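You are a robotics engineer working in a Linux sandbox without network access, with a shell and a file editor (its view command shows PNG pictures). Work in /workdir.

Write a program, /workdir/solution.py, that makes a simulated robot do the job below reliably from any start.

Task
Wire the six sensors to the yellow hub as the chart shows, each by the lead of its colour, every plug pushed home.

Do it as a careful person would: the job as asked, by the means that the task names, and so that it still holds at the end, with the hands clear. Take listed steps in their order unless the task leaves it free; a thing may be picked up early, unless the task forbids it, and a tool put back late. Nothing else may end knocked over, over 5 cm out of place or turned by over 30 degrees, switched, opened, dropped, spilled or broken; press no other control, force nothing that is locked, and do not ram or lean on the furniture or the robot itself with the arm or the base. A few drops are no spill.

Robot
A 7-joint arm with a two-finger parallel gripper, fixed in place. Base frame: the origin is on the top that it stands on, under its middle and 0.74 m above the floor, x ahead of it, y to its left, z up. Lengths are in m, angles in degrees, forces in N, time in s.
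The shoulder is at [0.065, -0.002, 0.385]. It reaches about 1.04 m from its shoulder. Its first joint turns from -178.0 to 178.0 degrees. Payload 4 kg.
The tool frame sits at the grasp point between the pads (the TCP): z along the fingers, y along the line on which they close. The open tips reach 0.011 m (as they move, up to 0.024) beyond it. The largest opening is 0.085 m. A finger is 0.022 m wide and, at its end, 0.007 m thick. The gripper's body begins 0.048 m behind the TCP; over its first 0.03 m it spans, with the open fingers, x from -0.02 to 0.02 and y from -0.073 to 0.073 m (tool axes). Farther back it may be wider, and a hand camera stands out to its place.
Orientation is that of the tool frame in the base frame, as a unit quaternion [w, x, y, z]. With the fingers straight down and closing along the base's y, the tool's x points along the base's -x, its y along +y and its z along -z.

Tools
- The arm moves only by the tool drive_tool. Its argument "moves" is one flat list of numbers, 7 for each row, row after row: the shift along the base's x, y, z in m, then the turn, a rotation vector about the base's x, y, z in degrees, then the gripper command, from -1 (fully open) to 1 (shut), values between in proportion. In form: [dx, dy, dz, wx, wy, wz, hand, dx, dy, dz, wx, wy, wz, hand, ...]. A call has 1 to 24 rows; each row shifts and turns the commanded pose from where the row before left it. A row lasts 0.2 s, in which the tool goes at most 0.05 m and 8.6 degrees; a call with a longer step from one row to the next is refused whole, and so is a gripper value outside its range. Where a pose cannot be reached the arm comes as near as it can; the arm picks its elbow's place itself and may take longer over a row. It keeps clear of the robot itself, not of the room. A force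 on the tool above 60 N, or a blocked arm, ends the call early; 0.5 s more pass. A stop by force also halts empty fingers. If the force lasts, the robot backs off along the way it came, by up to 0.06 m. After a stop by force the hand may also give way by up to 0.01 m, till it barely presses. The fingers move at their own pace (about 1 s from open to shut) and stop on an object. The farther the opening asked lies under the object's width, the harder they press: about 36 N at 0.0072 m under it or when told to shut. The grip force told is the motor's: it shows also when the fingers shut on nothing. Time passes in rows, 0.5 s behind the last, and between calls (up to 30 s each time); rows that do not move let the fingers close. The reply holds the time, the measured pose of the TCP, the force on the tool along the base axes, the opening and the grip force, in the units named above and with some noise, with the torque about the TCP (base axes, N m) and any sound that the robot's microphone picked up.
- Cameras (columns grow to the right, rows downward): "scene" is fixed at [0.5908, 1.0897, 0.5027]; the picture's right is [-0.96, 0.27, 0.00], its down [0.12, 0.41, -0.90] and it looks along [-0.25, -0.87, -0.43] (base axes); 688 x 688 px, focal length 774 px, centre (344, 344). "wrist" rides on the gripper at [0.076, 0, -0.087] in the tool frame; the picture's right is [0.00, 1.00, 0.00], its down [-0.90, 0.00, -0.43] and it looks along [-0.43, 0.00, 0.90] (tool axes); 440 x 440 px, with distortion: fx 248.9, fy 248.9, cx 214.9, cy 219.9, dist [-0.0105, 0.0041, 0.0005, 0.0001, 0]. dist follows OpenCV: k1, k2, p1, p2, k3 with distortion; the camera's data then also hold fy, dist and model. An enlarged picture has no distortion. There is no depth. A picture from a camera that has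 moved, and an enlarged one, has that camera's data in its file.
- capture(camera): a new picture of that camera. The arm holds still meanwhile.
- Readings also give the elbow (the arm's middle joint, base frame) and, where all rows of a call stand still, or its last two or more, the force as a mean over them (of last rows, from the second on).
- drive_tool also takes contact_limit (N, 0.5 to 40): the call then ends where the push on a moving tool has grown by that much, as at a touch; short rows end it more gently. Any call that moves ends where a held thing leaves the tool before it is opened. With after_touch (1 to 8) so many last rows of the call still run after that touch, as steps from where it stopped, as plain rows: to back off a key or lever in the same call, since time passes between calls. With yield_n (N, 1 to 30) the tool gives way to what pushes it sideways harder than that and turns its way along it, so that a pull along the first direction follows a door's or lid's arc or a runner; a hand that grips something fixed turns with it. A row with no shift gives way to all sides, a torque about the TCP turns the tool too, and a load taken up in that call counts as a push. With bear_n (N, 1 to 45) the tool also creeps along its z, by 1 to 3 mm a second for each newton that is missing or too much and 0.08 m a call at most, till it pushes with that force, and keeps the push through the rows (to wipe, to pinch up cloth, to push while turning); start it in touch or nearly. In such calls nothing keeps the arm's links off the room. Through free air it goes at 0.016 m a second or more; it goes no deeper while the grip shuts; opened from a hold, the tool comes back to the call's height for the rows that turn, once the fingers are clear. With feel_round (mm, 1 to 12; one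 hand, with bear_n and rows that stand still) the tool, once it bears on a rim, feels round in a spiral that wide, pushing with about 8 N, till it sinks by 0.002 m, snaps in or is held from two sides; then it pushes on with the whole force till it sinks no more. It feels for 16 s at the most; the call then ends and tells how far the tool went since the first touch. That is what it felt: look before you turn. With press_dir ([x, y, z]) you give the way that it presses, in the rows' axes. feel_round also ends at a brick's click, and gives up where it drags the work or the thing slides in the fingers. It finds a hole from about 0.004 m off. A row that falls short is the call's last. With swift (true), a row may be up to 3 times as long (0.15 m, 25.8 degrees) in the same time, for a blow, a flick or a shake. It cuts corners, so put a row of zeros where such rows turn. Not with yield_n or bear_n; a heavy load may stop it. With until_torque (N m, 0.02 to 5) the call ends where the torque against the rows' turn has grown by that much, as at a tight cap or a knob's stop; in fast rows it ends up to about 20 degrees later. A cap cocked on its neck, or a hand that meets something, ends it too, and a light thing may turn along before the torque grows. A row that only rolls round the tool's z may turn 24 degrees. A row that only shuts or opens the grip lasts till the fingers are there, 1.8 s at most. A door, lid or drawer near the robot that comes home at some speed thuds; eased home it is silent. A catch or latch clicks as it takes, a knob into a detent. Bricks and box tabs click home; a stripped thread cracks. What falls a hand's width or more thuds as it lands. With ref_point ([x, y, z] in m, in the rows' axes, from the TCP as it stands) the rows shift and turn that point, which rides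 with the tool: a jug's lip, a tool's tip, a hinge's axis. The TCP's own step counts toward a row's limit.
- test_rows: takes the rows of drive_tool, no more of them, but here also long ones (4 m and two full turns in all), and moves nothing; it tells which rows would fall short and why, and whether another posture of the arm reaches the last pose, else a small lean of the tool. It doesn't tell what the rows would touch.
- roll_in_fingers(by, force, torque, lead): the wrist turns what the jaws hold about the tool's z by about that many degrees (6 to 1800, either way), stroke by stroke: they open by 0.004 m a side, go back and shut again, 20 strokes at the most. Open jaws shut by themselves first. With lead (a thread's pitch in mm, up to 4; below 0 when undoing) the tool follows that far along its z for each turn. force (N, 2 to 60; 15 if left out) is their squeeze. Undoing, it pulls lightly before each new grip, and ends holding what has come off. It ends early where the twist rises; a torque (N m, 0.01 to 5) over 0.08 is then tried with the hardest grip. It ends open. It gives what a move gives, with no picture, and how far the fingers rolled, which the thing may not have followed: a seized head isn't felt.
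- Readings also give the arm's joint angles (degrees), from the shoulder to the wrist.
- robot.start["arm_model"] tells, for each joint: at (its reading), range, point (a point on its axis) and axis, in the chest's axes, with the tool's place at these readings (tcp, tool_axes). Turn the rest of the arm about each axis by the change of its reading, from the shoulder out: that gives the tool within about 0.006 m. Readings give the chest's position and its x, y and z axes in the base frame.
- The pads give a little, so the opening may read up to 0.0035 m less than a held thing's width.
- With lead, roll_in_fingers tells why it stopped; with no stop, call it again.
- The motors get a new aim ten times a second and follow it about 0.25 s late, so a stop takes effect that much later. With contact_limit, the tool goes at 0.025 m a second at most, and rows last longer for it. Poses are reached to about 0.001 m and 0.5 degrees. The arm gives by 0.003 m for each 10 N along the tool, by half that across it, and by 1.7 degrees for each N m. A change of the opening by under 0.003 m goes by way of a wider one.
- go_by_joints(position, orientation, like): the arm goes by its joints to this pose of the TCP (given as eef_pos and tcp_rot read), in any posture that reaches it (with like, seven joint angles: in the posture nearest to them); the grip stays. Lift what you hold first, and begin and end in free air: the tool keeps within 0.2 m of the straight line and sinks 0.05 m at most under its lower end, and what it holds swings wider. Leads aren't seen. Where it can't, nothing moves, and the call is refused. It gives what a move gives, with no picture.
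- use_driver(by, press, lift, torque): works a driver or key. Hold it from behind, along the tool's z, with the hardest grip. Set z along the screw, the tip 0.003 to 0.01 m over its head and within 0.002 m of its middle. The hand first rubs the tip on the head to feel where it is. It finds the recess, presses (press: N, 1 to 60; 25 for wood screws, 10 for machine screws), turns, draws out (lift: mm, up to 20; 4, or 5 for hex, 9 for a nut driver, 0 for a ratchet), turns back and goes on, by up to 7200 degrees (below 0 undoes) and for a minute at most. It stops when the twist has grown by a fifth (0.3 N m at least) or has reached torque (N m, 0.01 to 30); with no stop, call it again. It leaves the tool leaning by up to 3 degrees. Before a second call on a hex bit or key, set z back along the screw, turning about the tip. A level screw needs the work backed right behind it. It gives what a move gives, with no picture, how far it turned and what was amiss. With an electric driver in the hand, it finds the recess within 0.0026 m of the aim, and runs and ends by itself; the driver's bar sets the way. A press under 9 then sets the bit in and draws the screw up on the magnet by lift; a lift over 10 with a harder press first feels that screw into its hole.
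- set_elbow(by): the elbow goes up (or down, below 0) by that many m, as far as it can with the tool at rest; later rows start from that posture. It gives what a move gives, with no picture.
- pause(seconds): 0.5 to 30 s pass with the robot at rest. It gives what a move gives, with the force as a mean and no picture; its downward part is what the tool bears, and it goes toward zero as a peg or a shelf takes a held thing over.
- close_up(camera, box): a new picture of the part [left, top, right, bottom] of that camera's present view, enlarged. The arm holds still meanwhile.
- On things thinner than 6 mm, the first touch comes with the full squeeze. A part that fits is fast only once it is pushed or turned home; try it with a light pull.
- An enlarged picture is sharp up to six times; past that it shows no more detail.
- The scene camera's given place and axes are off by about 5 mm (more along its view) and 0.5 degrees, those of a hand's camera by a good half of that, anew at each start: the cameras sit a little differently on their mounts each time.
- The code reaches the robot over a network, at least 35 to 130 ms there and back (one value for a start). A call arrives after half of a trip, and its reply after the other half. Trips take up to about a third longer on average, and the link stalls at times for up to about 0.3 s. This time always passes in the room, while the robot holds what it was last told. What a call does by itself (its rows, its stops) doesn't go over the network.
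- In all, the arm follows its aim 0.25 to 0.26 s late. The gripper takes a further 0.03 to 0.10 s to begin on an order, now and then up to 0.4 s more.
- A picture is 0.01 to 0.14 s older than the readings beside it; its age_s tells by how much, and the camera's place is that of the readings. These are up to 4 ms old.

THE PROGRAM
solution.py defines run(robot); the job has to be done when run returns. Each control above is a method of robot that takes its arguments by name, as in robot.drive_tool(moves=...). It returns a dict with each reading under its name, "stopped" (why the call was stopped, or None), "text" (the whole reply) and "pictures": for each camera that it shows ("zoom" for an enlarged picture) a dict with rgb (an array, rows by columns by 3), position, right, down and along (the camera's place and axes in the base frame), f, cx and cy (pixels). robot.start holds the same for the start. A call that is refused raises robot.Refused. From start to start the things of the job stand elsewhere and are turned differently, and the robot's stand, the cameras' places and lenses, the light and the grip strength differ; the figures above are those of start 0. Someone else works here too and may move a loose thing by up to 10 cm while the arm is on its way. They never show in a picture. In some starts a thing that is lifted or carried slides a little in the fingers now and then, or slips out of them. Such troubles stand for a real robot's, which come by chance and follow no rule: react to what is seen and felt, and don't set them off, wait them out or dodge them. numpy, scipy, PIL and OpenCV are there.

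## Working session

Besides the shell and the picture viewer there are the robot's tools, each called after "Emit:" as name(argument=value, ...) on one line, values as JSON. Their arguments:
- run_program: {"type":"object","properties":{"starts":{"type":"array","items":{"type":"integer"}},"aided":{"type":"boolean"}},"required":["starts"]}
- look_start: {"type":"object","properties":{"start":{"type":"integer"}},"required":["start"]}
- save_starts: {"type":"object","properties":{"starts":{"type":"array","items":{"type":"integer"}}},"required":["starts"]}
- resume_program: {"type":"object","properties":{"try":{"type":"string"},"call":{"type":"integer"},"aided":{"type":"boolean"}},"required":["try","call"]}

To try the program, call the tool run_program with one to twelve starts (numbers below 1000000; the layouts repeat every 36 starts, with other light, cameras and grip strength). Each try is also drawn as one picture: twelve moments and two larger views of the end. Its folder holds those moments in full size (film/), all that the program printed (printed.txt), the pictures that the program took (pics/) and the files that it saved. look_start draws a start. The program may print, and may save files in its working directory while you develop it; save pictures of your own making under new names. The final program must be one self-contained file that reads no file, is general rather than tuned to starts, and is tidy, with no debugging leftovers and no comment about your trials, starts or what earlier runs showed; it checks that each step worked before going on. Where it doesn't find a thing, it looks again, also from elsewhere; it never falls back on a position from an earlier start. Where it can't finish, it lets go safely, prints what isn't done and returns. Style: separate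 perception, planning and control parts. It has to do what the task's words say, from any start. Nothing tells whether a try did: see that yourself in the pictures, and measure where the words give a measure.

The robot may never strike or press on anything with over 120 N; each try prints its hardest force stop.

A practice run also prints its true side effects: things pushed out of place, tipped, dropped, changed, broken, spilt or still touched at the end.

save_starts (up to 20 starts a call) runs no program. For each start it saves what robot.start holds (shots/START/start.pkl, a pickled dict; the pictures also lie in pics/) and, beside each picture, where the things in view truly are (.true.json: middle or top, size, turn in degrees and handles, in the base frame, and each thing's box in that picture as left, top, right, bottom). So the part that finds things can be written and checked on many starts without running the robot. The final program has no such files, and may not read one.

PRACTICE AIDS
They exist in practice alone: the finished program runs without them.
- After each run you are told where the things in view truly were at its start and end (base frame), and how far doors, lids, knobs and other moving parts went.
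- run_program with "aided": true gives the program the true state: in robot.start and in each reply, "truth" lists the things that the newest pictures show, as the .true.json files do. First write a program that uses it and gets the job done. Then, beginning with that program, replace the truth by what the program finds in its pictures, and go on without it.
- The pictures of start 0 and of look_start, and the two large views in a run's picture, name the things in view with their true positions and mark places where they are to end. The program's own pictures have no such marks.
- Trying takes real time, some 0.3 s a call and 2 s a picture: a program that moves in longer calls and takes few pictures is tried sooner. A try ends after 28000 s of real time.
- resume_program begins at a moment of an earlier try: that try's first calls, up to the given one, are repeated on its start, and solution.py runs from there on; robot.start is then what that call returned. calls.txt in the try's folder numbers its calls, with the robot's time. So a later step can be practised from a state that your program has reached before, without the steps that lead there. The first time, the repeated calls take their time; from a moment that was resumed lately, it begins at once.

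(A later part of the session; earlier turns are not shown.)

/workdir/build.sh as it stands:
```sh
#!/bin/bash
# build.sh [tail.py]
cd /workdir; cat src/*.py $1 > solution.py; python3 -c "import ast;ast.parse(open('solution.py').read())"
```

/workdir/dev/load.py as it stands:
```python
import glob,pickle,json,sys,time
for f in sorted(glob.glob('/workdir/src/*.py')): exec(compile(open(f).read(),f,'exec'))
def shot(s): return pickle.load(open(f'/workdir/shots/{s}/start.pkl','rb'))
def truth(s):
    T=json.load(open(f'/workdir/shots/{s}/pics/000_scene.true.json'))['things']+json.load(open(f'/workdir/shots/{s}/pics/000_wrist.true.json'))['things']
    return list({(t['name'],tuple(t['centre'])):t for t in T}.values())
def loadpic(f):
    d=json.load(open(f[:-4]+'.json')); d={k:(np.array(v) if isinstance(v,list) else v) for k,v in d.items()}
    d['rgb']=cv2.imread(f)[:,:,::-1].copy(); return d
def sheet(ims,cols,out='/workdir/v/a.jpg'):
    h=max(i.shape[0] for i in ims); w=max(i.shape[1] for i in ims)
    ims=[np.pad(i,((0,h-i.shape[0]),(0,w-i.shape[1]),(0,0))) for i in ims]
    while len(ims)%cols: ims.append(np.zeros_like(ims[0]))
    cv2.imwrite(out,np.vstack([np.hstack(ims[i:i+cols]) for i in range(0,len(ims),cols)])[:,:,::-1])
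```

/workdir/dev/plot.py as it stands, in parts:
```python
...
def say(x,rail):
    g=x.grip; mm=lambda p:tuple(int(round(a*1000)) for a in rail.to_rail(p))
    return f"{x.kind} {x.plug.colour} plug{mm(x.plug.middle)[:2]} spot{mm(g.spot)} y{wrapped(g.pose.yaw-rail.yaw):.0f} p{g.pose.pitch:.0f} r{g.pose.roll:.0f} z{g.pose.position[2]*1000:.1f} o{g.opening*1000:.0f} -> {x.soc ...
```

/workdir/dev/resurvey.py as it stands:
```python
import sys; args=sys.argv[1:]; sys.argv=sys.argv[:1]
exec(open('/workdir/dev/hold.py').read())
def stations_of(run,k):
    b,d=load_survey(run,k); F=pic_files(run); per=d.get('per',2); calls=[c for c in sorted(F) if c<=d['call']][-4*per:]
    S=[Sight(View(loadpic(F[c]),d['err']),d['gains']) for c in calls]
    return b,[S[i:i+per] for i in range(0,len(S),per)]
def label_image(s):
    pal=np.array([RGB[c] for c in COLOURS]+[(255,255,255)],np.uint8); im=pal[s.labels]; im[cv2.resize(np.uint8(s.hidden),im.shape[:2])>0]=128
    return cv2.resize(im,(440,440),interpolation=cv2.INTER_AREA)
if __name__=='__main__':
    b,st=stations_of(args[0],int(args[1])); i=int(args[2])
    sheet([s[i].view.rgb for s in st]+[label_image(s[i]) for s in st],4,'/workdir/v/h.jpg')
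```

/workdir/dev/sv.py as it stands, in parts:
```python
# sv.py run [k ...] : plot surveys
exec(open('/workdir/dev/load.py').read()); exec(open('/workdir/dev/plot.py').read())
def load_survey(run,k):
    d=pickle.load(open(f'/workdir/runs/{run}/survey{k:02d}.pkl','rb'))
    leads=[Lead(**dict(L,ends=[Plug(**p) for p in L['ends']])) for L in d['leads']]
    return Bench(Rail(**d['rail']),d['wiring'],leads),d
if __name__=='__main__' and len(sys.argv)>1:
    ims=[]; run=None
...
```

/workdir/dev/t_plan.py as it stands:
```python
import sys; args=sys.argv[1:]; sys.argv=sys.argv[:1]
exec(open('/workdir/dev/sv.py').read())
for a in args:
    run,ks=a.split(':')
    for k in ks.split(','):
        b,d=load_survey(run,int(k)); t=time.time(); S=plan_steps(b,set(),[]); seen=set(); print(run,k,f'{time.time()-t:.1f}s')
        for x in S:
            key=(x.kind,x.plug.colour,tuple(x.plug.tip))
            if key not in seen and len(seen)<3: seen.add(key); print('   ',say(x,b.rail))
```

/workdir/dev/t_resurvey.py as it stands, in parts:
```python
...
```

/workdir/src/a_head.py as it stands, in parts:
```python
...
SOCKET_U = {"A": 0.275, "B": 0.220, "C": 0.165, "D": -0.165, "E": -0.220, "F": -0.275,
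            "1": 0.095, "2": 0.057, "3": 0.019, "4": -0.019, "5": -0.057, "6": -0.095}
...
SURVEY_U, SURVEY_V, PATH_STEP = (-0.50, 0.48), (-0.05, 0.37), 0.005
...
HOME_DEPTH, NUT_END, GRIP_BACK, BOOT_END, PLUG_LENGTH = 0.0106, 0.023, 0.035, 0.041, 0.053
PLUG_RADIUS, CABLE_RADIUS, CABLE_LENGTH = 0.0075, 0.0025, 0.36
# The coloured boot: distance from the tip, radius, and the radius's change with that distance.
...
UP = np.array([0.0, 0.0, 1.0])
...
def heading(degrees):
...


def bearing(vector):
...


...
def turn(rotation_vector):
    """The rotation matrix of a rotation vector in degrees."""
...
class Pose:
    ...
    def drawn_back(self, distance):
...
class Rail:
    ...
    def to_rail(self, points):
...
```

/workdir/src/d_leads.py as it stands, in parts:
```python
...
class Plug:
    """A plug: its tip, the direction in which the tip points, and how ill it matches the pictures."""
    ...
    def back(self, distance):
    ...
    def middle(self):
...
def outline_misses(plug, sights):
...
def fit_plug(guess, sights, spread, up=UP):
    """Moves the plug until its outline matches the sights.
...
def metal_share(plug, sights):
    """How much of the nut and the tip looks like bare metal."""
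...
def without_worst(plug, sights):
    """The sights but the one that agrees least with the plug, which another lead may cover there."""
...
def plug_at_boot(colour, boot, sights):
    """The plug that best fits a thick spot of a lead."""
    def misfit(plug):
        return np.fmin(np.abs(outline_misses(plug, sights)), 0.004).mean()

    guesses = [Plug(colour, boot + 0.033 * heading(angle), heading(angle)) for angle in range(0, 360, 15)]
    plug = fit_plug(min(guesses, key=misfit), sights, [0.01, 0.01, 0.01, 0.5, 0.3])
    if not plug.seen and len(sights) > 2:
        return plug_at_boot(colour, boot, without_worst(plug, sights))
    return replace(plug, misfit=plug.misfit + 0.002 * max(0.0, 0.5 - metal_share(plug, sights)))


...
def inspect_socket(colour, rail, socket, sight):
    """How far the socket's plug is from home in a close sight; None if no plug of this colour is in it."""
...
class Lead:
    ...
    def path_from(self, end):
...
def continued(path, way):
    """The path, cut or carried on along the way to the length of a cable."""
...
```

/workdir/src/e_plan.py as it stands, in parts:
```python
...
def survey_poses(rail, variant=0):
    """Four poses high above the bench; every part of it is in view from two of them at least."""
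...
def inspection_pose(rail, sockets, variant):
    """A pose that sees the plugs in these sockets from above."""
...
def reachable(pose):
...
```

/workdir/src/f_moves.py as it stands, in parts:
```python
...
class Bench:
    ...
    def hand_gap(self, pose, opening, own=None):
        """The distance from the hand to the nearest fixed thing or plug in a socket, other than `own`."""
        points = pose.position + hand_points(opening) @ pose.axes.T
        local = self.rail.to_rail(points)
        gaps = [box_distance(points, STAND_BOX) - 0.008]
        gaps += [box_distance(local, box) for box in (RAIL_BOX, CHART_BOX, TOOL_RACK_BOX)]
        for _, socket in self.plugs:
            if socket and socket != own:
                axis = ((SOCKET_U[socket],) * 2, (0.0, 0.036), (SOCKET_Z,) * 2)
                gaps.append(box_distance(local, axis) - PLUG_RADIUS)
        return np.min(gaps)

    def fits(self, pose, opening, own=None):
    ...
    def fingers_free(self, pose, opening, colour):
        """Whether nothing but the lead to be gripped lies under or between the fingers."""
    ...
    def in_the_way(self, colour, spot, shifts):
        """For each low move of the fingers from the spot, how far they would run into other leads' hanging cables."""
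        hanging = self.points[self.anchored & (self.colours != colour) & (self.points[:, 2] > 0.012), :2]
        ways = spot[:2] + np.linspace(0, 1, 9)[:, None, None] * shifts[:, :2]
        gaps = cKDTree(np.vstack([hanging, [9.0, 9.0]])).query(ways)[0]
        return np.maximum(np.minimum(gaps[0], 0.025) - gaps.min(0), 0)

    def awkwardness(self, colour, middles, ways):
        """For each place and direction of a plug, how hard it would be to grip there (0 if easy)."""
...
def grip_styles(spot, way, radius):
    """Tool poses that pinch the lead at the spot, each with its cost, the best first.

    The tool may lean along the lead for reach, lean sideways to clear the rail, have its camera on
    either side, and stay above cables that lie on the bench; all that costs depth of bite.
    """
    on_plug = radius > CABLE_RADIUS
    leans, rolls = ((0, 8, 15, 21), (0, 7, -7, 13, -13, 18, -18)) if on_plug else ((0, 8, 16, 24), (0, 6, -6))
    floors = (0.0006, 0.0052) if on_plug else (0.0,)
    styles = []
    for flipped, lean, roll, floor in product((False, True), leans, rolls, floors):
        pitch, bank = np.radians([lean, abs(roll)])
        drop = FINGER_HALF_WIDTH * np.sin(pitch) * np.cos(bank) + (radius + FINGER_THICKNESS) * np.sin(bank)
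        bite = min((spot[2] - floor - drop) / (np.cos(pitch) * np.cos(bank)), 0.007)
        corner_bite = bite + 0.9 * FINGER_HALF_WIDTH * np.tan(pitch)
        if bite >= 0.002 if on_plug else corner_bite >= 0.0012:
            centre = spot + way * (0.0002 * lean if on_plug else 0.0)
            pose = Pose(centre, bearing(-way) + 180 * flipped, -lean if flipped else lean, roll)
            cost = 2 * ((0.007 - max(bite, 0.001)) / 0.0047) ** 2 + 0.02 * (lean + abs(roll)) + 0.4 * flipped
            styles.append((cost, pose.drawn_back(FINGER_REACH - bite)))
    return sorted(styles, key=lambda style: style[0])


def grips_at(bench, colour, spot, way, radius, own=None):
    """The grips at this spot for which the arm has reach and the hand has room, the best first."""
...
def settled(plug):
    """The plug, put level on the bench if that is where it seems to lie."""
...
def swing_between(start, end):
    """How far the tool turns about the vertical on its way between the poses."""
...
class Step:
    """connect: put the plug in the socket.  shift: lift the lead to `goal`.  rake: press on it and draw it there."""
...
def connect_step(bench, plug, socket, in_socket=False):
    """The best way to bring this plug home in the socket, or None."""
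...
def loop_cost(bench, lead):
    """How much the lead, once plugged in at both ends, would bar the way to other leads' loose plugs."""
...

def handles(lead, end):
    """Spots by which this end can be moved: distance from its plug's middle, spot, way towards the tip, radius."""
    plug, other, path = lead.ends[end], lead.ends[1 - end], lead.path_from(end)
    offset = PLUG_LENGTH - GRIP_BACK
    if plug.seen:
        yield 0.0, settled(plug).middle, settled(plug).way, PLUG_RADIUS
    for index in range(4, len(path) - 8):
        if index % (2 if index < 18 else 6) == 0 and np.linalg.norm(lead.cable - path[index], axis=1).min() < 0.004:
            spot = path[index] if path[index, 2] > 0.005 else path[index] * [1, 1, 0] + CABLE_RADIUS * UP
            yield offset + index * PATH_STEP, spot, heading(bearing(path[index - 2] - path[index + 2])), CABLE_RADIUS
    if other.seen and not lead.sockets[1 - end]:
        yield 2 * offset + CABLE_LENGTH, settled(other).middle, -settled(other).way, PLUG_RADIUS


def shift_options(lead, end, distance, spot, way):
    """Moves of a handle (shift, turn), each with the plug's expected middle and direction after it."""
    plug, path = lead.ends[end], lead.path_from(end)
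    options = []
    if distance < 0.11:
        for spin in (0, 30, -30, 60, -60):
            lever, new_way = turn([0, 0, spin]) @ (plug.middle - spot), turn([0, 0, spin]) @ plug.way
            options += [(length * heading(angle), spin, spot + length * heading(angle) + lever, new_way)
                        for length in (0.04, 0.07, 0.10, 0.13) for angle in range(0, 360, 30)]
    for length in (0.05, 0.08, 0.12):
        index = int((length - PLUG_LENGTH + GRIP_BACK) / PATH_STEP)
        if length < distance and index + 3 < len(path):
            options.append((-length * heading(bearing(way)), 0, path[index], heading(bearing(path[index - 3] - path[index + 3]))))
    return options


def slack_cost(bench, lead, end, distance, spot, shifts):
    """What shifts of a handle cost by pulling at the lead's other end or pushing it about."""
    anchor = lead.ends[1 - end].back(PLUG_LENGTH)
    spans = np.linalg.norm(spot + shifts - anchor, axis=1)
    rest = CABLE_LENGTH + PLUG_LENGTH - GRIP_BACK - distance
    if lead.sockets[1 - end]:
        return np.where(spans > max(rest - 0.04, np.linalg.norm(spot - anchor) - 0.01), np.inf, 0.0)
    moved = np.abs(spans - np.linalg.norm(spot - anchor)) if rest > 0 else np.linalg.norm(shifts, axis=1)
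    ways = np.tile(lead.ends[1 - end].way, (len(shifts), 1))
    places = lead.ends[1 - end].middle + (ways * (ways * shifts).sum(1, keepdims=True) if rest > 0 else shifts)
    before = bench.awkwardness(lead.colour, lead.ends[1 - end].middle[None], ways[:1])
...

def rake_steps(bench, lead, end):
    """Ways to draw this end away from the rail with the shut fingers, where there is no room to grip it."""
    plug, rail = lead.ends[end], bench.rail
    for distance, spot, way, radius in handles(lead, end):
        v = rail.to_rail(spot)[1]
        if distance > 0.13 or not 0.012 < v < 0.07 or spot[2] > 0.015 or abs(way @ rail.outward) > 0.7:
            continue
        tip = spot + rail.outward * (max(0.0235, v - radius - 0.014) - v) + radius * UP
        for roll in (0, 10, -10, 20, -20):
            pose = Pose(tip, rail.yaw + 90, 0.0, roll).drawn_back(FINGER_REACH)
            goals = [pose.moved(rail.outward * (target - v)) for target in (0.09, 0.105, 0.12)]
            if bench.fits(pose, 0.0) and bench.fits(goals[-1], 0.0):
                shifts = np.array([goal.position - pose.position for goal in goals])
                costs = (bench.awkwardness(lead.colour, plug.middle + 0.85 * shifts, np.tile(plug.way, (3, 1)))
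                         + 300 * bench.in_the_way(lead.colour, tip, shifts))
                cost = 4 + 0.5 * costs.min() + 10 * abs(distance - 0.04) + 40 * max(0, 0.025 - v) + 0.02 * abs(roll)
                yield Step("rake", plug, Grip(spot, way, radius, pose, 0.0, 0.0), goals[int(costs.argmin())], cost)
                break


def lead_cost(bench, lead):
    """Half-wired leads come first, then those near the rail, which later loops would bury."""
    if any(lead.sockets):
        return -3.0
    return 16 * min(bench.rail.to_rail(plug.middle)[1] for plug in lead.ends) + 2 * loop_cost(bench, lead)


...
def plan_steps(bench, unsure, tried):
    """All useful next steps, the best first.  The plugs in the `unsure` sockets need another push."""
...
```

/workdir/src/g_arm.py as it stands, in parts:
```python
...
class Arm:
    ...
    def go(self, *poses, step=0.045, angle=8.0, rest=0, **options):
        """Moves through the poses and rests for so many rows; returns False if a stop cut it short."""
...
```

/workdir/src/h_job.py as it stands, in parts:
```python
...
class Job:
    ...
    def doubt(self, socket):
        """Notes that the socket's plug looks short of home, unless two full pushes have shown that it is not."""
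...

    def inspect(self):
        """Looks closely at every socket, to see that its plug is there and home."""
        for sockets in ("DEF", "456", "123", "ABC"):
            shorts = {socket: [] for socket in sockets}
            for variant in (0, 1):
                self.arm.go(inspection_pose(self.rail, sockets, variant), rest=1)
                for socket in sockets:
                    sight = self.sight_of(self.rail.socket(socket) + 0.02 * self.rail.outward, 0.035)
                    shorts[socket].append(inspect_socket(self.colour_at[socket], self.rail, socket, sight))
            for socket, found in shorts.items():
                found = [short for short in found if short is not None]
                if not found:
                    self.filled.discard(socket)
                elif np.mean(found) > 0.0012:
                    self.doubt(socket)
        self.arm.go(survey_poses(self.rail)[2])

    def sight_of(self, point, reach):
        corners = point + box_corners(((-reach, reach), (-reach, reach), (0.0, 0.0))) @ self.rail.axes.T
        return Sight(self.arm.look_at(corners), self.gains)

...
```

View /workdir/v/a.jpg

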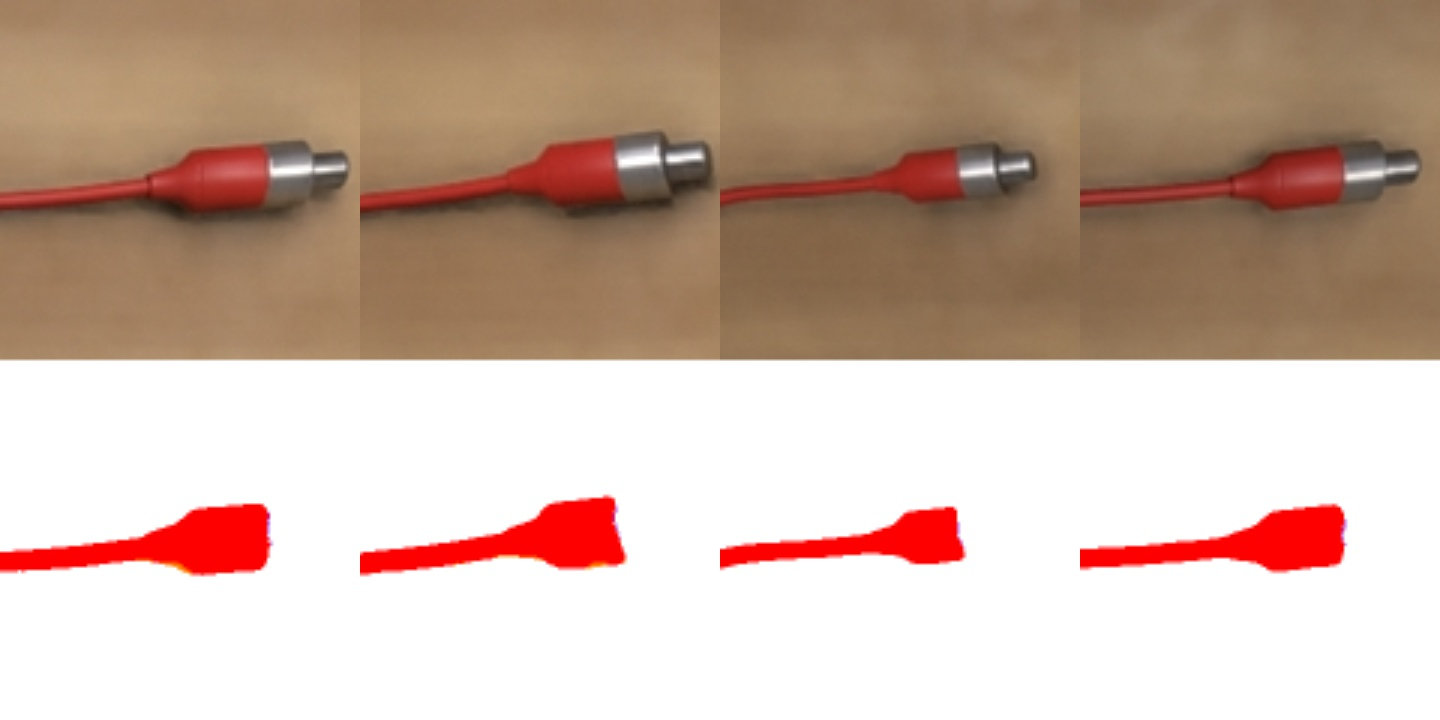

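```bash
cd /workdir && python - <<'E'
def sub(f,a,b):
    s=open(f).read(); assert s.count(a)==1,(f,a); open(f,'w').write(s.replace(a,b))
sub('src/d_leads.py','''    def misfit(plug):
        return np.fmin(np.abs(outline_misses(plug, sights)), 0.004).mean()

    guesses = [Plug(colour, boot + 0.033 * heading(angle), heading(angle)) for angle in range(0, 360, 15)]
    plug = fit_plug(min(guesses, key=misfit), sights, [0.01, 0.01, 0.01, 0.5, 0.3])
    if not plug.seen and len(sights) > 2:
        return plug_at_boot(colour, boot, without_worst(plug, sights))
    return replace(plug, misfit=plug.misfit + 0.002 * max(0.0, 0.5 - metal_share(plug, sights)))
''','''    def lack_of_metal(plug):
        return 0.002 * max(0.0, 0.5 - metal_share(plug, sights))

    def misfit(plug):
        return np.fmin(np.abs(outline_misses(plug, sights)), 0.004).mean() + lack_of_metal(plug)

    guesses = [Plug(colour, boot + ahead * heading(angle), heading(angle))
               for angle in range(0, 360, 15) for ahead in (0.029, 0.034, 0.039)]
    plug = fit_plug(min(guesses, key=misfit), sights, [0.01, 0.01, 0.01, 0.5, 0.3])
    if not plug.seen and len(sights) > 2:
        return plug_at_boot(colour, boot, without_worst(plug, sights))
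    return replace(plug, misfit=plug.misfit + lack_of_metal(plug))
''')
f='src/f_moves.py'
sub(f,'''        hanging = self.points[self.anchored & (self.colours != colour) & (self.points[:, 2] > 0.012), :2]
        ways = spot[:2] + np.linspace(0, 1, 9)[:, None, None] * shifts[:, :2]
        gaps = cKDTree(np.vstack([hanging, [9.0, 9.0]])).query(ways)[0]
        return np.maximum(np.minimum(gaps[0], 0.025) - gaps.min(0), 0)
''','''        hanging = self.points[self.anchored & (self.colours != colour), :2]
        ways = spot[:2] + np.linspace(0, 1, 25)[:, None, None] * shifts[:, :2]
        gaps = cKDTree(np.vstack([hanging, [9.0, 9.0]])).query(ways)[0]
        closing = np.maximum.accumulate(np.minimum(gaps, 0.022)) - gaps
        return np.maximum(closing.max(0), 0) * np.where(gaps[2:].min(0) < 0.005, 3, 1)
''')
sub(f,'''        """For each low move of the fingers from the spot, how far they would run into other leads' hanging cables."""''',
'''        """For each low move of the fingers from the spot, how far they would run into other plugged-in leads."""''')
sub(f,'''        for _, socket in self.plugs:
            if socket:
                excesses.append(''','''        for lead in self.leads:
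            if lead.ends and all(lead.sockets):
                loop = self.rail.to_rail(lead.path)
                excesses.append(0.6 * np.any((np.abs(loop[:, :1] - u) < 0.005) & (loop[:, 1:2] > v), axis=0))
        for _, socket in self.plugs:
            if socket:
                excesses.append(''')
s=open(f).read()
i=s.index('def handles('); j=s.index('def rake_steps(')
s=s[:i]+'''def handles(lead, end):
    """Spots by which this end can be moved: distance from its plug's middle, spot, way towards the tip, radius."""
    plug, other, path = lead.ends[end], lead.ends[1 - end], lead.path_from(end)
    if plug.seen:
        yield 0.0, settled(plug).middle, settled(plug).way, PLUG_RADIUS
    for index in range(4, len(path) - (22 if lead.sockets[1 - end] else 8)):
        in_sight = np.any(np.linalg.norm(lead.cable - path[index], axis=1) < 0.004)
        if in_sight and index % (2 if index < 18 else 4) == 0:
            spot = path[index] if path[index, 2] > 0.005 else path[index] * [1, 1, 0] + CABLE_RADIUS * UP
            yield BOOT_LEFT + index * PATH_STEP, spot, heading(bearing(path[index - 2] - path[index + 2])), CABLE_RADIUS
    if other.seen and not lead.sockets[1 - end]:
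        yield 2 * BOOT_LEFT + CABLE_LENGTH, settled(other).middle, -settled(other).way, PLUG_RADIUS


def dragged(chain, shifts):
    """The place and direction of a chain's last link after its first point is drawn along each of the shifts."""
    links = np.linalg.norm(np.diff(chain, axis=0), axis=1)
    points = np.repeat(chain[:, None], len(shifts), axis=1)
    for _ in range(10):
        points[0] += shifts / 10
        for index, link in enumerate(links):
            ways = points[index + 1] - points[index]
            ways /= np.linalg.norm(ways, axis=1, keepdims=True)
            points[index + 1] = points[index] + link * ways
    return points[-1], ways


def shift_options(lead, end, distance, spot, way):
    """Moves of a handle (shifts, turns), and the plug's expected middle and direction after each.

    A short piece of cable carries its plug along stiffly; behind a long piece the plug trails.
    """
    plug = lead.ends[end]
    shifts = np.array([length * heading(angle) for length in (0.04, 0.07, 0.10, 0.13, 0.16) for angle in range(0, 360, 20)])
    if distance < 0.10:
        spins = np.repeat([0, 30, -30, 60, -60], len(shifts))
        shifts, turns = np.tile(shifts, (5, 1)), turn(np.outer(spins, UP))
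        return shifts, spins, spot + shifts + turns @ (plug.middle - spot), turns @ plug.way
    shifts = shifts[shifts @ way < 0.1 * np.linalg.norm(shifts, axis=1)]
    between = lead.path_from(end)[:round((distance - BOOT_LEFT) / PATH_STEP) - 3][4::6][::-1]
    middles, ways = dragged(np.vstack([spot, between, plug.middle]) * [1, 1, 0], shifts)
    return shifts, np.zeros(len(shifts)), middles + PLUG_RADIUS * UP, ways


def slack_cost(bench, lead, end, distance, spot, shifts):
    """What shifts of a handle cost by pulling at the lead's other end, kinking the cable or pushing that end about."""
    other = lead.ends[1 - end]
    rest = CABLE_LENGTH + BOOT_LEFT - distance
    span, spans = (np.linalg.norm(place - other.back(PLUG_LENGTH), axis=-1) for place in (spot, spot + shifts))
    if lead.sockets[1 - end]:
        kink = 40 * np.maximum(min(rest - 0.06, 0.13, span) - spans, 0)
        return np.where(spans > max(rest - 0.03, span - 0.005), np.inf, kink)
    moved = np.abs(spans - span) if rest > 0 else np.linalg.norm(shifts, axis=1)
    ways = np.tile(other.way, (len(shifts), 1))
    places = other.middle + (ways * (ways * shifts).sum(1, keepdims=True) if rest > 0 else shifts)
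    before = bench.awkwardness(lead.colour, other.middle[None], ways[:1])
    return 3 * moved + 0.4 * np.maximum(bench.awkwardness(lead.colour, places, ways) - before, 0)


def shift_steps(bench, lead, end):
    """Ways to lift the lead by some handle and lay it down so that this end's plug can be gripped."""
    plug = lead.ends[end]
    for distance, spot, way, radius in handles(lead, end):
        outward = way if distance < CABLE_LENGTH else -way
        grips = list(islice(grips_at(bench, lead.colour, spot, outward, radius), 3))
        if not grips:
            continue
        shifts, spins, middles, ways = shift_options(lead, end, distance, spot, way)
        sprung_back = middles + 0.3 * (plug.middle - middles)
        costs = (0.7 * bench.awkwardness(lead.colour, middles, ways) + 0.5 * bench.awkwardness(lead.colour, sprung_back, ways)
                 + slack_cost(bench, lead, end, distance, spot, shifts) + 200 * bench.in_the_way(lead.colour, spot, shifts)
                 + 2 * np.linalg.norm(shifts, axis=1) + np.abs(spins) / 120 + 6 * min(distance, 0.1)
                 + np.maximum(bench.rail.to_rail(spot + shifts)[:, 1] - 0.26, 0) / 0.01
                 + 3 * (np.linalg.norm((middles - plug.middle)[:, :2], axis=1) < 0.025))
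        for choice, grip in product(np.argsort(costs)[:25], grips):
            target = (spot + shifts[choice]) * [1, 1, 0] + UP * max(radius + 0.002, min(spot[2], 0.012))
            goal = replace(grip.pose, yaw=grip.pose.yaw + spins[choice],
                           position=target + turn([0, 0, spins[choice]]) @ (grip.pose.position - spot))
            if np.isfinite(costs[choice]) and abs(swing_between(grip.pose, goal)) < 90 and bench.fits(goal, grip.opening):
                yield Step("shift", plug, grip, goal, 2.5 + 0.4 * grip.cost + costs[choice])
                break


'''+s[j:]
open(f,'w').write(s)
sub(f,'''            goals = [pose.moved(rail.outward * (target - v)) for target in (0.09, 0.105, 0.12)]''','''            goals = [pose.moved(rail.outward * max(target - v, target - 0.05)) for target in (0.09, 0.105, 0.12)]''')
sub(f,'''    return 16 * min(bench.rail.to_rail(plug.middle)[1] for plug in lead.ends) + 2 * loop_cost(bench, lead)''',
'''    return 28 * bench.rail.to_rail(lead.path)[:, 1].mean() + 2 * loop_cost(bench, lead)''')
sub('src/a_head.py','''PLUG_RADIUS, CABLE_RADIUS, CABLE_LENGTH''','''BOOT_LEFT = PLUG_LENGTH - GRIP_BACK
PLUG_RADIUS, CABLE_RADIUS, CABLE_LENGTH''')
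s=open('src/h_job.py').read()
i=s.index('    def inspect(self):'); j=s.index('    def sight_of(')
s=s[:i]+'''    def inspect(self):
        """Looks closely at every socket, to see that its plug is there and in as deep as the others."""
        readings = {socket: [] for socket in SOCKET_U}
        for sockets, variant in product(("DEF", "456", "123", "ABC"), (0, 1)):
            self.arm.go(inspection_pose(self.rail, sockets, variant), rest=3)
            for socket in sockets:
                sight = self.sight_of(self.rail.socket(socket) + 0.02 * self.rail.outward, 0.035)
                short = inspect_socket(self.colour_at[socket], self.rail, socket, sight)
                readings[socket] += [] if short is None else [short]
        shorts = {socket: np.mean(found) for socket, found in readings.items() if found}
        self.filled = set(shorts)
        for socket, short in shorts.items():
            if short > min(np.median(list(shorts.values())), 0.0) + 0.001:
                self.doubt(socket)
        self.arm.go(survey_poses(self.rail)[2])

'''+s[j:]
open('src/h_job.py','w').write(s)
E
python dev/t_resurvey.py 011_start1:15,18 011_start3:7 && python dev/t_plan.py 011_start0:1,2,3,4,5,8,10,11,14,15,20,21,22,25,29,31,32 011_start1:1,5,7,9,12 011_start3:1,4,6 011_start34:1,4 011_start18:9,10 011_start12:14,15
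```

```text
011_start1 15 4.4s 0.0s
    shift red plug(36, 133) spot(-210, 130, 16) y31 p0 r0 z33.1 o12 -> (-249, 140) y31 r0 cost 4.5
011_start1 18 4.4s 0.0s
    connect red plug(-20, 223) spot(-20, 223, 8) y-174 p0 r0 z24.6 o27 -> 4 y90 r0 cost -3.0
011_start3 7 5.4s 0.9s
    connect blue plug(-334, 174) spot(-334, 174, 8) y-3 p0 r0 z24.6 o27 -> E y90 r0 cost 11.1
    shift purple plug(-114, 113) spot(-76, 113, 6) y0 p16 r0 z26.1 o12 -> (-58, 182) y0 r0 cost 11.6
011_start0 1 1.1s
    rake blue plug(98, 27) spot(60, 28, 5) y90 p0 r0 z31.6 o0 -> (60, 100) y90 r0 cost 10.7
    connect purple plug(-27, 54) spot(-27, 54, 8) y-1 p0 r-18 z27.9 o27 -> 5 y90 r0 cost 13.6
    shift purple plug(364, 35) spot(364, 35, 8) y-2 p-8 r0 z25.9 o27 -> (335, 63) y-2 r0 cost 13.8
011_start0 2 1.0s
    shift purple plug(355, 36) spot(355, 36, 8) y-12 p-15 r0 z26.6 o27 -> (336, 73) y-12 r0 cost 10.5
    connect yellow plug(199, 139) spot(199, 139, 8) y6 p0 r0 z24.6 o27 -> A y-90 r0 cost 10.7
    connect purple plug(-26, 98) spot(-26, 98, 8) y13 p0 r0 z29.2 o22 -> 5 y90 r0 cost 11.0
011_start0 3 1.0s
    connect yellow plug(199, 139) spot(199, 139, 8) y6 p0 r0 z24.6 o27 -> A y-90 r0 cost 9.6
    shift purple plug(345, 74) spot(308, 82, 6) y-13 p0 r0 z24.0 o17 -> (305, 122) y-13 r0 cost 10.7
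    shift blue plug(102, 92) spot(102, 92, 8) y-0 p0 r0 z29.2 o27 -> (106, 52) y-60 r0 cost 12.0
011_start0 4 1.2s
    shift yellow plug(-49, 127) spot(142, 131, 7) y-16 p0 r0 z24.0 o17 -> (296, 172) y-16 r0 cost 1.7
    shift blue plug(102, 92) spot(102, 92, 8) y-0 p0 r0 z29.2 o27 -> (105, 52) y-60 r0 cost 9.8
    connect blue plug(102, 92) spot(102, 92, 8) y-0 p0 r13 z27.2 o27 -> 6 y-90 r0 cost 11.7
011_start0 5 0.9s
    shift yellow plug(2, 174) spot(158, 190, 17) y-1 p0 r0 z33.9 o17 -> (317, 176) y-1 r0 cost 2.2
    shift blue plug(102, 92) spot(60, 91, 6) y-0 p0 r0 z24.0 o12 -> (100, 148) y-0 r0 cost 7.8
    connect purple plug(-45, 99) spot(-45, 99, 8) y7 p0 r-13 z27.2 o27 -> 5 y90 r0 cost 9.9
011_start0 8 0.9s
    shift purple plug(345, 74) spot(308, 82, 6) y-10 p0 r0 z24.0 o17 -> (304, 122) y-10 r0 cost 8.7
    connect purple plug(-45, 99) spot(-45, 99, 8) y7 p0 r-13 z27.2 o27 -> 5 y90 r0 cost 9.5
    shift blue plug(102, 92) spot(102, 92, 8) y0 p0 r0 z29.2 o27 -> (106, 52) y-60 r0 cost 9.6
011_start0 10 1.0s
    shift purple plug(250, 125) spot(3, 135, 14) y-161 p0 r0 z30.9 o17 -> (-7, 96) y-161 r0 cost 2.9
    shift blue plug(102, 92) spot(102, 92, 8) y-0 p0 r0 z24.6 o27 -> (142, 88) y-0 r0 cost 7.9
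    shift blue plug(-287, 37) spot(-188, 47, 2) y9 p16 r-6 z27.0 o17 -> (-113, 161) y69 r-6 cost 11.1
011_start0 11 1.1s
    shift purple plug(205, 114) spot(122, 157, 2) y-26 p0 r0 z24.0 o12 -> (162, 153) y4 r0 cost 2.5
    shift blue plug(102, 92) spot(102, 92, 8) y-0 p0 r0 z24.6 o27 -> (142, 88) y-0 r0 cost 7.9
    shift blue plug(-286, 37) spot(-97, 59, 2) y16 p0 r-6 z24.9 o17 -> (-56, 216) y16 r-6 cost 11.0
011_start0 14 1.1s
    shift blue plug(102, 92) spot(102, 92, 8) y-0 p0 r0 z24.6 o27 -> (106, 52) y-60 r0 cost 9.2
    shift blue plug(-286, 37) spot(-112, 56, 2) y8 p8 r-6 z26.2 o17 -> (-17, 191) y8 r-6 cost 10.9
    rake blue plug(-286, 37) spot(-225, 40, 2) y90 p0 r20 z27.6 o0 -> (-217, 74) y90 r20 cost 11.4
011_start0 15 1.1s
    shift blue plug(117, 50) spot(117, 50, 8) y138 p8 r0 z25.9 o27 -> (99, 87) y138 r0 cost 9.7
    rake blue plug(117, 50) spot(117, 50, 8) y90 p0 r0 z39.0 o0 -> (117, 69) y90 r0 cost 10.4
    shift blue plug(-247, 47) spot(-157, 79, 2) y24 p8 r6 z26.2 o17 -> (-115, 140) y84 r6 cost 10.6
011_start0 20 0.8s
    shift blue plug(87, 102) spot(-44, 136, 7) y-1 p0 r6 z24.9 o12 -> (-108, 164) y-1 r6 cost 3.6
    shift red plug(-192, 104) spot(-151, 112, 2) y14 p8 r0 z25.3 o17 -> (-79, 108) y44 r0 cost 9.2
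    shift red plug(188, 193) spot(96, 173, 2) y-161 p8 r6 z26.2 o12 -> (125, 195) y-131 r6 cost 10.1
011_start0 21 0.8s
    shift blue plug(44, 112) spot(-81, 162, 2) y-9 p0 r0 z24.0 o17 -> (-99, 94) y-9 r0 cost 4.0
    shift red plug(140, 185) spot(86, 170, 2) y15 p0 r0 z24.0 o17 -> (193, 245) y15 r0 cost 9.0
    shift red plug(-243, 114) spot(-189, 131, 2) y13 p16 r0 z26.1 o17 -> (-53, 121) y13 r0 cost 9.5
011_start0 22 0.8s
    shift blue plug(45, 116) spot(-30, 157, 2) y-23 p0 r0 z24.0 o17 -> (-19, 195) y7 r0 cost 1.7
    connect blue plug(45, 116) spot(45, 116, 8) y151 p15 r0 z26.6 o22 -> 6 y90 r0 cost 6.2
    shift red plug(72, 252) spot(72, 252, 8) y7 p0 r-13 z27.2 o27 -> (54, 189) y7 r-13 cost 8.7
011_start0 25 0.7s
    shift red plug(73, 253) spot(73, 253, 8) y10 p0 r-13 z27.2 o27 -> (78, 188) y10 r-13 cost 8.7
    connect red plug(73, 253) spot(73, 253, 8) y10 p0 r-13 z27.2 o27 -> 4 y-90 r0 cost 10.5
    shift orange plug(-165, 239) spot(223, 213, 8) y162 p0 r0 z24.6 o27 -> (323, 205) y162 r0 cost 10.9
011_start0 29 0.2s
    shift red plug(91, 185) spot(91, 185, 8) y7 p0 r0 z24.6 o27 -> (88, 225) y7 r0 cost 6.8
    connect red plug(91, 185) spot(91, 185, 8) y7 p0 r0 z24.6 o27 -> 4 y-90 r0 cost 10.3
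    shift red plug(-292, 105) spot(91, 185, 8) y7 p0 r0 z24.6 o27 -> (246, 226) y7 r0 cost 12.6
011_start0 31 0.0s
    shift red plug(-308, 107) spot(-78, 143, 24) y-40 p0 r0 z41.0 o12 -> (-61, 107) y-40 r0 cost 7.7
011_start0 32 0.0s
    shift red plug(-266, 134) spot(-102, 176, 2) y-9 p0 r0 z24.0 o17 -> (-5, 202) y-9 r0 cost 7.6
011_start1 1 0.2s
    connect blue plug(-223, 80) spot(-223, 80, 8) y1 p0 r0 z24.6 o27 -> E y90 r4 cost 14.0
    connect purple plug(195, 103) spot(195, 103, 8) y6 p0 r0 z24.6 o27 -> C y-90 r0 cost 14.4
    connect red plug(-285, 122) spot(-285, 122, 11) y1 p0 r-7 z27.5 o27 -> F y90 r12 cost 17.7
011_start1 5 0.1s
    connect blue plug(-223, 80) spot(-223, 80, 8) y0 p0 r0 z24.6 o27 -> E y90 r4 cost 5.7
    connect red plug(-285, 122) spot(-285, 122, 10) y1 p8 r0 z27.1 o27 -> F y90 r12 cost 10.9
    connect orange plug(125, 225) spot(125, 225, 8) y-172 p0 r0 z24.6 o22 -> 2 y90 r0 cost 12.1
011_start1 7 0.3s
    connect orange plug(125, 225) spot(125, 225, 8) y-173 p0 r0 z24.6 o22 -> 2 y90 r0 cost 6.1
    connect orange plug(-263, 181) spot(-263, 181, 8) y8 p0 r0 z24.6 o27 -> D y90 r0 cost 6.5
    connect yellow plug(208, 150) spot(208, 150, 8) y176 p0 r0 z24.6 o27 -> A y90 r-8 cost 7.8
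011_start1 9 0.2s
    connect yellow plug(208, 150) spot(208, 150, 8) y176 p0 r0 z24.6 o27 -> A y90 r-8 cost 8.0
    connect red plug(-286, 122) spot(-286, 122, 8) y1 p8 r0 z25.9 o27 -> F y90 r12 cost 9.2
    shift red plug(-286, 122) spot(-286, 122, 8) y1 p8 r0 z25.9 o27 -> (-282, 162) y1 r0 cost 11.2
011_start1 12 0.2s
    connect red plug(-286, 122) spot(-286, 122, 10) y1 p15 r0 z27.1 o27 -> F y90 r12 cost 7.4
    connect green plug(222, 240) spot(222, 240, 8) y174 p8 r0 z25.9 o27 -> B y90 r0 cost 7.7
    shift red plug(-286, 122) spot(-286, 122, 10) y1 p0 r-7 z26.4 o27 -> (-282, 164) y1 r-7 cost 9.2
011_start3 1 0.4s
    connect yellow plug(231, 65) spot(231, 65, 8) y-177 p0 r0 z24.6 o27 -> A y90 r-4 cost 13.0
    connect purple plug(-114, 113) spot(-114, 113, 8) y-1 p0 r13 z27.2 o27 -> 5 y90 r0 cost 13.8
    connect purple plug(278, 109) spot(278, 109, 8) y180 p8 r0 z25.9 o27 -> C y90 r0 cost 14.2
011_start3 4 0.7s
    connect green plug(213, 223) spot(213, 223, 8) y-173 p8 r0 z25.9 o27 -> B y90 r0 cost 11.9
    connect purple plug(-114, 114) spot(-114, 114, 8) y-1 p0 r13 z27.2 o27 -> 5 y90 r0 cost 12.1
    shift blue plug(-334, 73) spot(-296, 72, 2) y-0 p0 r0 z24.0 o17 -> (-279, 170) y-0 r0 cost 12.2
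011_start3 6 0.8s
    shift blue plug(-334, 73) spot(-296, 72, 2) y-0 p0 r0 z24.0 o17 -> (-279, 170) y-0 r0 cost 10.3
    shift blue plug(60, 64) spot(-11, 70, 2) y180 p0 r0 z24.0 o17 -> (-34, 198) y180 r0 cost 10.8
    rake blue plug(60, 64) spot(-11, 70, 2) y90 p0 r-10 z28.6 o0 -> (-15, 123) y90 r-10 cost 12.2
011_start34 1 0.6s
    connect purple plug(193, 77) spot(193, 77, 8) y3 p0 r0 z24.6 o27 -> C y-90 r0 cost 18.1
    rake blue plug(103, 22) spot(65, 21, 2) y90 p0 r0 z29.0 o0 -> (65, 123) y90 r0 cost 18.1
    rake blue plug(-291, 24) spot(-250, 24, 2) y90 p0 r10 z28.6 o0 -> (-246, 90) y90 r10 cost 18.7
011_start34 4 0.8s
    shift blue plug(-292, 120) spot(-254, 118, 6) y-3 p0 r0 z24.0 o17 -> (-237, 216) y-3 r0 cost 5.6
    rake blue plug(83, 13) spot(42, 19, 6) y90 p0 r0 z32.9 o0 -> (42, 109) y90 r0 cost 6.9
    connect red plug(18, 54) spot(18, 54, 8) y101 p0 r0 z24.6 o27 -> 4 y90 r0 cost 9.2
011_start18 9 0.8s
    shift red plug(178, 133) spot(178, 133, 8) y-166 p0 r0 z24.6 o27 -> (208, 108) y-166 r0 cost 5.6
    connect red plug(178, 133) spot(178, 133, 8) y-166 p0 r0 z24.6 o27 -> 4 y90 r0 cost 6.9
    shift red plug(-206, 104) spot(-168, 101, 6) y-2 p0 r0 z24.0 o17 -> (-128, 102) y58 r0 cost 7.1
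011_start18 10 0.7s
    shift red plug(213, 113) spot(213, 113, 8) y14 p0 r0 z24.6 o27 -> (233, 78) y14 r0 cost 5.5
    shift red plug(-176, 104) spot(-176, 104, 8) y-0 p0 r0 z24.6 o27 -> (-145, 78) y-0 r0 cost 6.3
    connect red plug(213, 113) spot(213, 113, 8) y-166 p0 r0 z24.6 o27 -> 4 y90 r0 cost 7.5
011_start12 14 0.4s
    shift orange plug(139, 188) spot(-43, 160, 18) y24 p0 r0 z34.6 o17 -> (-81, 174) y24 r0 cost 3.3
    connect green plug(338, 220) spot(338, 220, 7) y1 p-21 r0 z26.9 o27 -> B y-90 r0 cost 10.4
    connect green plug(-47, 223) spot(-47, 223, 7) y-26 p0 r0 z24.6 o27 -> 1 y90 r0 cost 10.7
011_start12 15 0.1s
    shift orange plug(96, 165) spot(-126, 166, 19) y37 p0 r-6 z35.6 o17 -> (-167, 167) y37 r-6 cost 3.7
    connect green plug(296, 218) spot(296, 218, 7) y8 p-15 r0 z26.6 o27 -> B y-90 r0 cost 9.8
    connect green plug(-89, 209) spot(-89, 209, 7) y-20 p0 r0 z24.6 o22 -> 1 y90 r0 cost 11.1
```

```bash
cd /workdir && python - <<'E'
def sub(f,a,b):
    s=open(f).read(); assert s.count(a)==1,(f,a); open(f,'w').write(s.replace(a,b))
f='src/f_moves.py'
sub(f,'''    plug = lead.ends[end]
    for distance, spot, way, radius in handles(lead, end):
        outward''','''    plug = lead.ends[end]
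    before = bench.awkwardness(lead.colour, plug.middle[None], plug.way[None])
    for distance, spot, way, radius in handles(lead, end):
        outward''')
sub(f,'''        sprung_back = middles + 0.3 * (plug.middle - middles)
        costs = (0.7 * bench.awkwardness(lead.colour, middles, ways) + 0.5 * bench.awkwardness(lead.colour, sprung_back, ways)
''','''        after, sprung_back = (bench.awkwardness(lead.colour, middles + share * (plug.middle - middles), ways) for share in (0, 0.3))
        costs = (0.7 * after + 0.5 * sprung_back + 3 * np.clip(1 - (before - after), 0, 1)
''')
E
python dev/t_plan.py 011_start0:2,8,14,15,25,29 011_start18:9,10 | cut -c1-120
cat > dev/fuzz.py <<'E'
import sys; pat=sys.argv[1]; sys.argv=sys.argv[:1]
exec(open('/workdir/dev/sv.py').read())
import traceback; n=0; worst=0
for f in sorted(glob.glob(f'/workdir/runs/{pat}*/survey*.pkl')):
    b,d=load_survey(f.split('/')[3],int(f[-6:-4])); t=time.time()
    try: S=plan_steps(b,{s for _,s in b.plugs if s},[])
    except Exception: print(f,traceback.format_exc()[-300:]); continue
    worst=max(worst,time.time()-t); n+=1
    miss={s for _,s in b.plugs if s}-{x.socket for x in S if x.in_socket}
    if miss and sum(bool(s) for _,s in b.plugs)==12: print(f,'no re-push for',miss)
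    if not [x for x in S if not x.in_socket] and sum(bool(s) for _,s in b.plugs)<12: print(f,'no steps')
print(n,worst)
E
python dev/fuzz.py 011; ./build.sh dev/tail.py
```

```text
011_start0 2 1.1s
    connect yellow plug(199, 139) spot(199, 139, 8) y6 p0 r0 z24.6 o27 -> A y-90 r0 cost 10.7
    connect purple plug(-26, 98) spot(-26, 98, 8) y13 p0 r0 z29.2 o22 -> 5 y90 r0 cost 11.0
    shift blue plug(102, 92) spot(64, 92, 7) y-0 p0 r0 z24.2 o12 -> (-4, 74) y-0 r0 cost 11.5
011_start0 8 1.0s
    connect purple plug(-45, 99) spot(-45, 99, 8) y7 p0 r-13 z27.2 o27 -> 5 y90 r0 cost 9.5
    shift blue plug(102, 92) spot(102, 92, 8) y0 p0 r0 z29.2 o27 -> (106, 52) y-60 r0 cost 9.6
    shift blue plug(-286, 37) spot(-80, 65, 2) y21 p0 r0 z24.0 o17 -> (12, 196) y21 r0 cost 10.9
011_start0 14 1.1s
    shift blue plug(102, 92) spot(102, 92, 8) y-0 p0 r0 z24.6 o27 -> (79, 59) y-60 r0 cost 9.5
    shift blue plug(-286, 37) spot(-112, 56, 2) y8 p8 r-6 z26.2 o17 -> (-17, 191) y8 r-6 cost 10.9
    rake blue plug(-286, 37) spot(-225, 40, 2) y90 p0 r20 z27.6 o0 -> (-217, 74) y90 r20 cost 11.4
011_start0 15 1.2s
    shift blue plug(117, 50) spot(117, 50, 8) y138 p8 r0 z25.9 o27 -> (99, 87) y138 r0 cost 9.7
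    rake blue plug(117, 50) spot(117, 50, 8) y90 p0 r0 z39.0 o0 -> (117, 69) y90 r0 cost 10.4
    shift blue plug(-247, 47) spot(-157, 79, 2) y24 p8 r6 z26.2 o17 -> (-115, 140) y84 r6 cost 10.6
011_start0 25 0.8s
    shift red plug(73, 253) spot(73, 253, 8) y10 p0 r-13 z27.2 o27 -> (78, 188) y10 r-13 cost 9.4
    connect red plug(73, 253) spot(73, 253, 8) y10 p0 r-13 z27.2 o27 -> 4 y-90 r0 cost 10.5
    shift orange plug(-165, 239) spot(223, 213, 8) y162 p0 r0 z24.6 o27 -> (323, 205) y162 r0 cost 10.9
011_start0 29 0.2s
    shift red plug(91, 185) spot(91, 185, 8) y7 p0 r0 z24.6 o27 -> (88, 225) y7 r0 cost 6.8
    connect red plug(91, 185) spot(91, 185, 8) y7 p0 r0 z24.6 o27 -> 4 y-90 r0 cost 10.3
    shift red plug(-292, 105) spot(91, 185, 8) y7 p0 r0 z24.6 o27 -> (246, 226) y7 r0 cost 12.6
011_start18 9 0.8s
    connect red plug(178, 133) spot(178, 133, 8) y-166 p0 r0 z24.6 o27 -> 4 y90 r0 cost 6.9
    shift red plug(-206, 104) spot(-168, 101, 6) y-2 p0 r0 z24.0 o17 -> (-128, 102) y58 r0 cost 7.1
    shift red plug(178, 133) spot(178, 133, 8) y-166 p0 r0 z24.6 o27 -> (208, 108) y-166 r0 cost 7.2
011_start18 10 0.8s
    shift red plug(-176, 104) spot(-176, 104, 8) y-0 p0 r0 z24.6 o27 -> (-145, 78) y-0 r0 cost 6.3
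    connect red plug(213, 113) spot(213, 113, 8) y-166 p0 r0 z24.6 o27 -> 4 y90 r0 cost 7.5
    shift red plug(213, 113) spot(213, 113, 8) y14 p0 r0 z24.6 o27 -> (233, 78) y14 r0 cost 8.5
/workdir/runs/011_start0/survey33.pkl no steps
/workdir/runs/011_start0/survey36.pkl no re-push for {'F'}
/workdir/runs/011_start18/survey22.pkl no re-push for {'A'}
124 1.3555614948272705
```

```bash
cd /workdir && python - <<'E'
def sub(f,a,b):
    s=open(f).read(); assert s.count(a)==1,(f,a); open(f,'w').write(s.replace(a,b))
sub('src/f_moves.py','''    leans, rolls = ((0, 8, 15, 21), (0, 7, -7, 13, -13, 18, -18)) if on_plug else ((0, 8, 16, 24), (0, 6, -6))
''','''    leans, banks = ((0, 8, 15, 21), (7, 13, 18, 26, 34)) if on_plug else ((0, 8, 16, 24), (6,))
    rolls = (0, *banks, *np.negative(banks))
''')
E
cat > dev/t_x.py <<'E'
import sys; sys.argv=sys.argv[:1]
exec(open('/workdir/dev/sv.py').read())
for run,k,name in(('011_start0',36,'F'),('011_start18',22,'A')):
    b,d=load_survey(run,k); p=[p for p,s in b.plugs if s==name][0]
    st=connect_step(b,p,name,True); print(run,st and say(st,b.rail))
    if not st:
        for c,pose in grip_styles(p.middle,p.way,PLUG_RADIUS)[:60:4]:
            print(round(pose.pitch),round(pose.roll),reachable(pose),reachable(pose.drawn_back(.03)),b.fingers_free(pose,.022,p.colour),round(b.hand_gap(pose,.022,name)*1000,1))
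        L=[l for l in b.leads if l.colour==p.colour][0]; P=b.rail.to_rail(L.cable); print(np.round(P[(P[:,1]<.045)&(P[:,0]>.2)]*1000))
E
python dev/t_x.py
```

```text
011_start0 connect red plug(-275, 24) spot(-275, 24, 45) y89 p0 r26 z60.1 o27 -> F y90 r26 cost 0.8
011_start18 connect yellow plug(275, 24) spot(275, 24, 45) y90 p0 r-26 z60.6 o27 -> A y90 r-26 cost 0.8
```

```bash
cd /workdir && ./build.sh dev/tail.py
python -c "import ast;ast.parse(open('solution.py').read())" && echo built
```

```text
built
```

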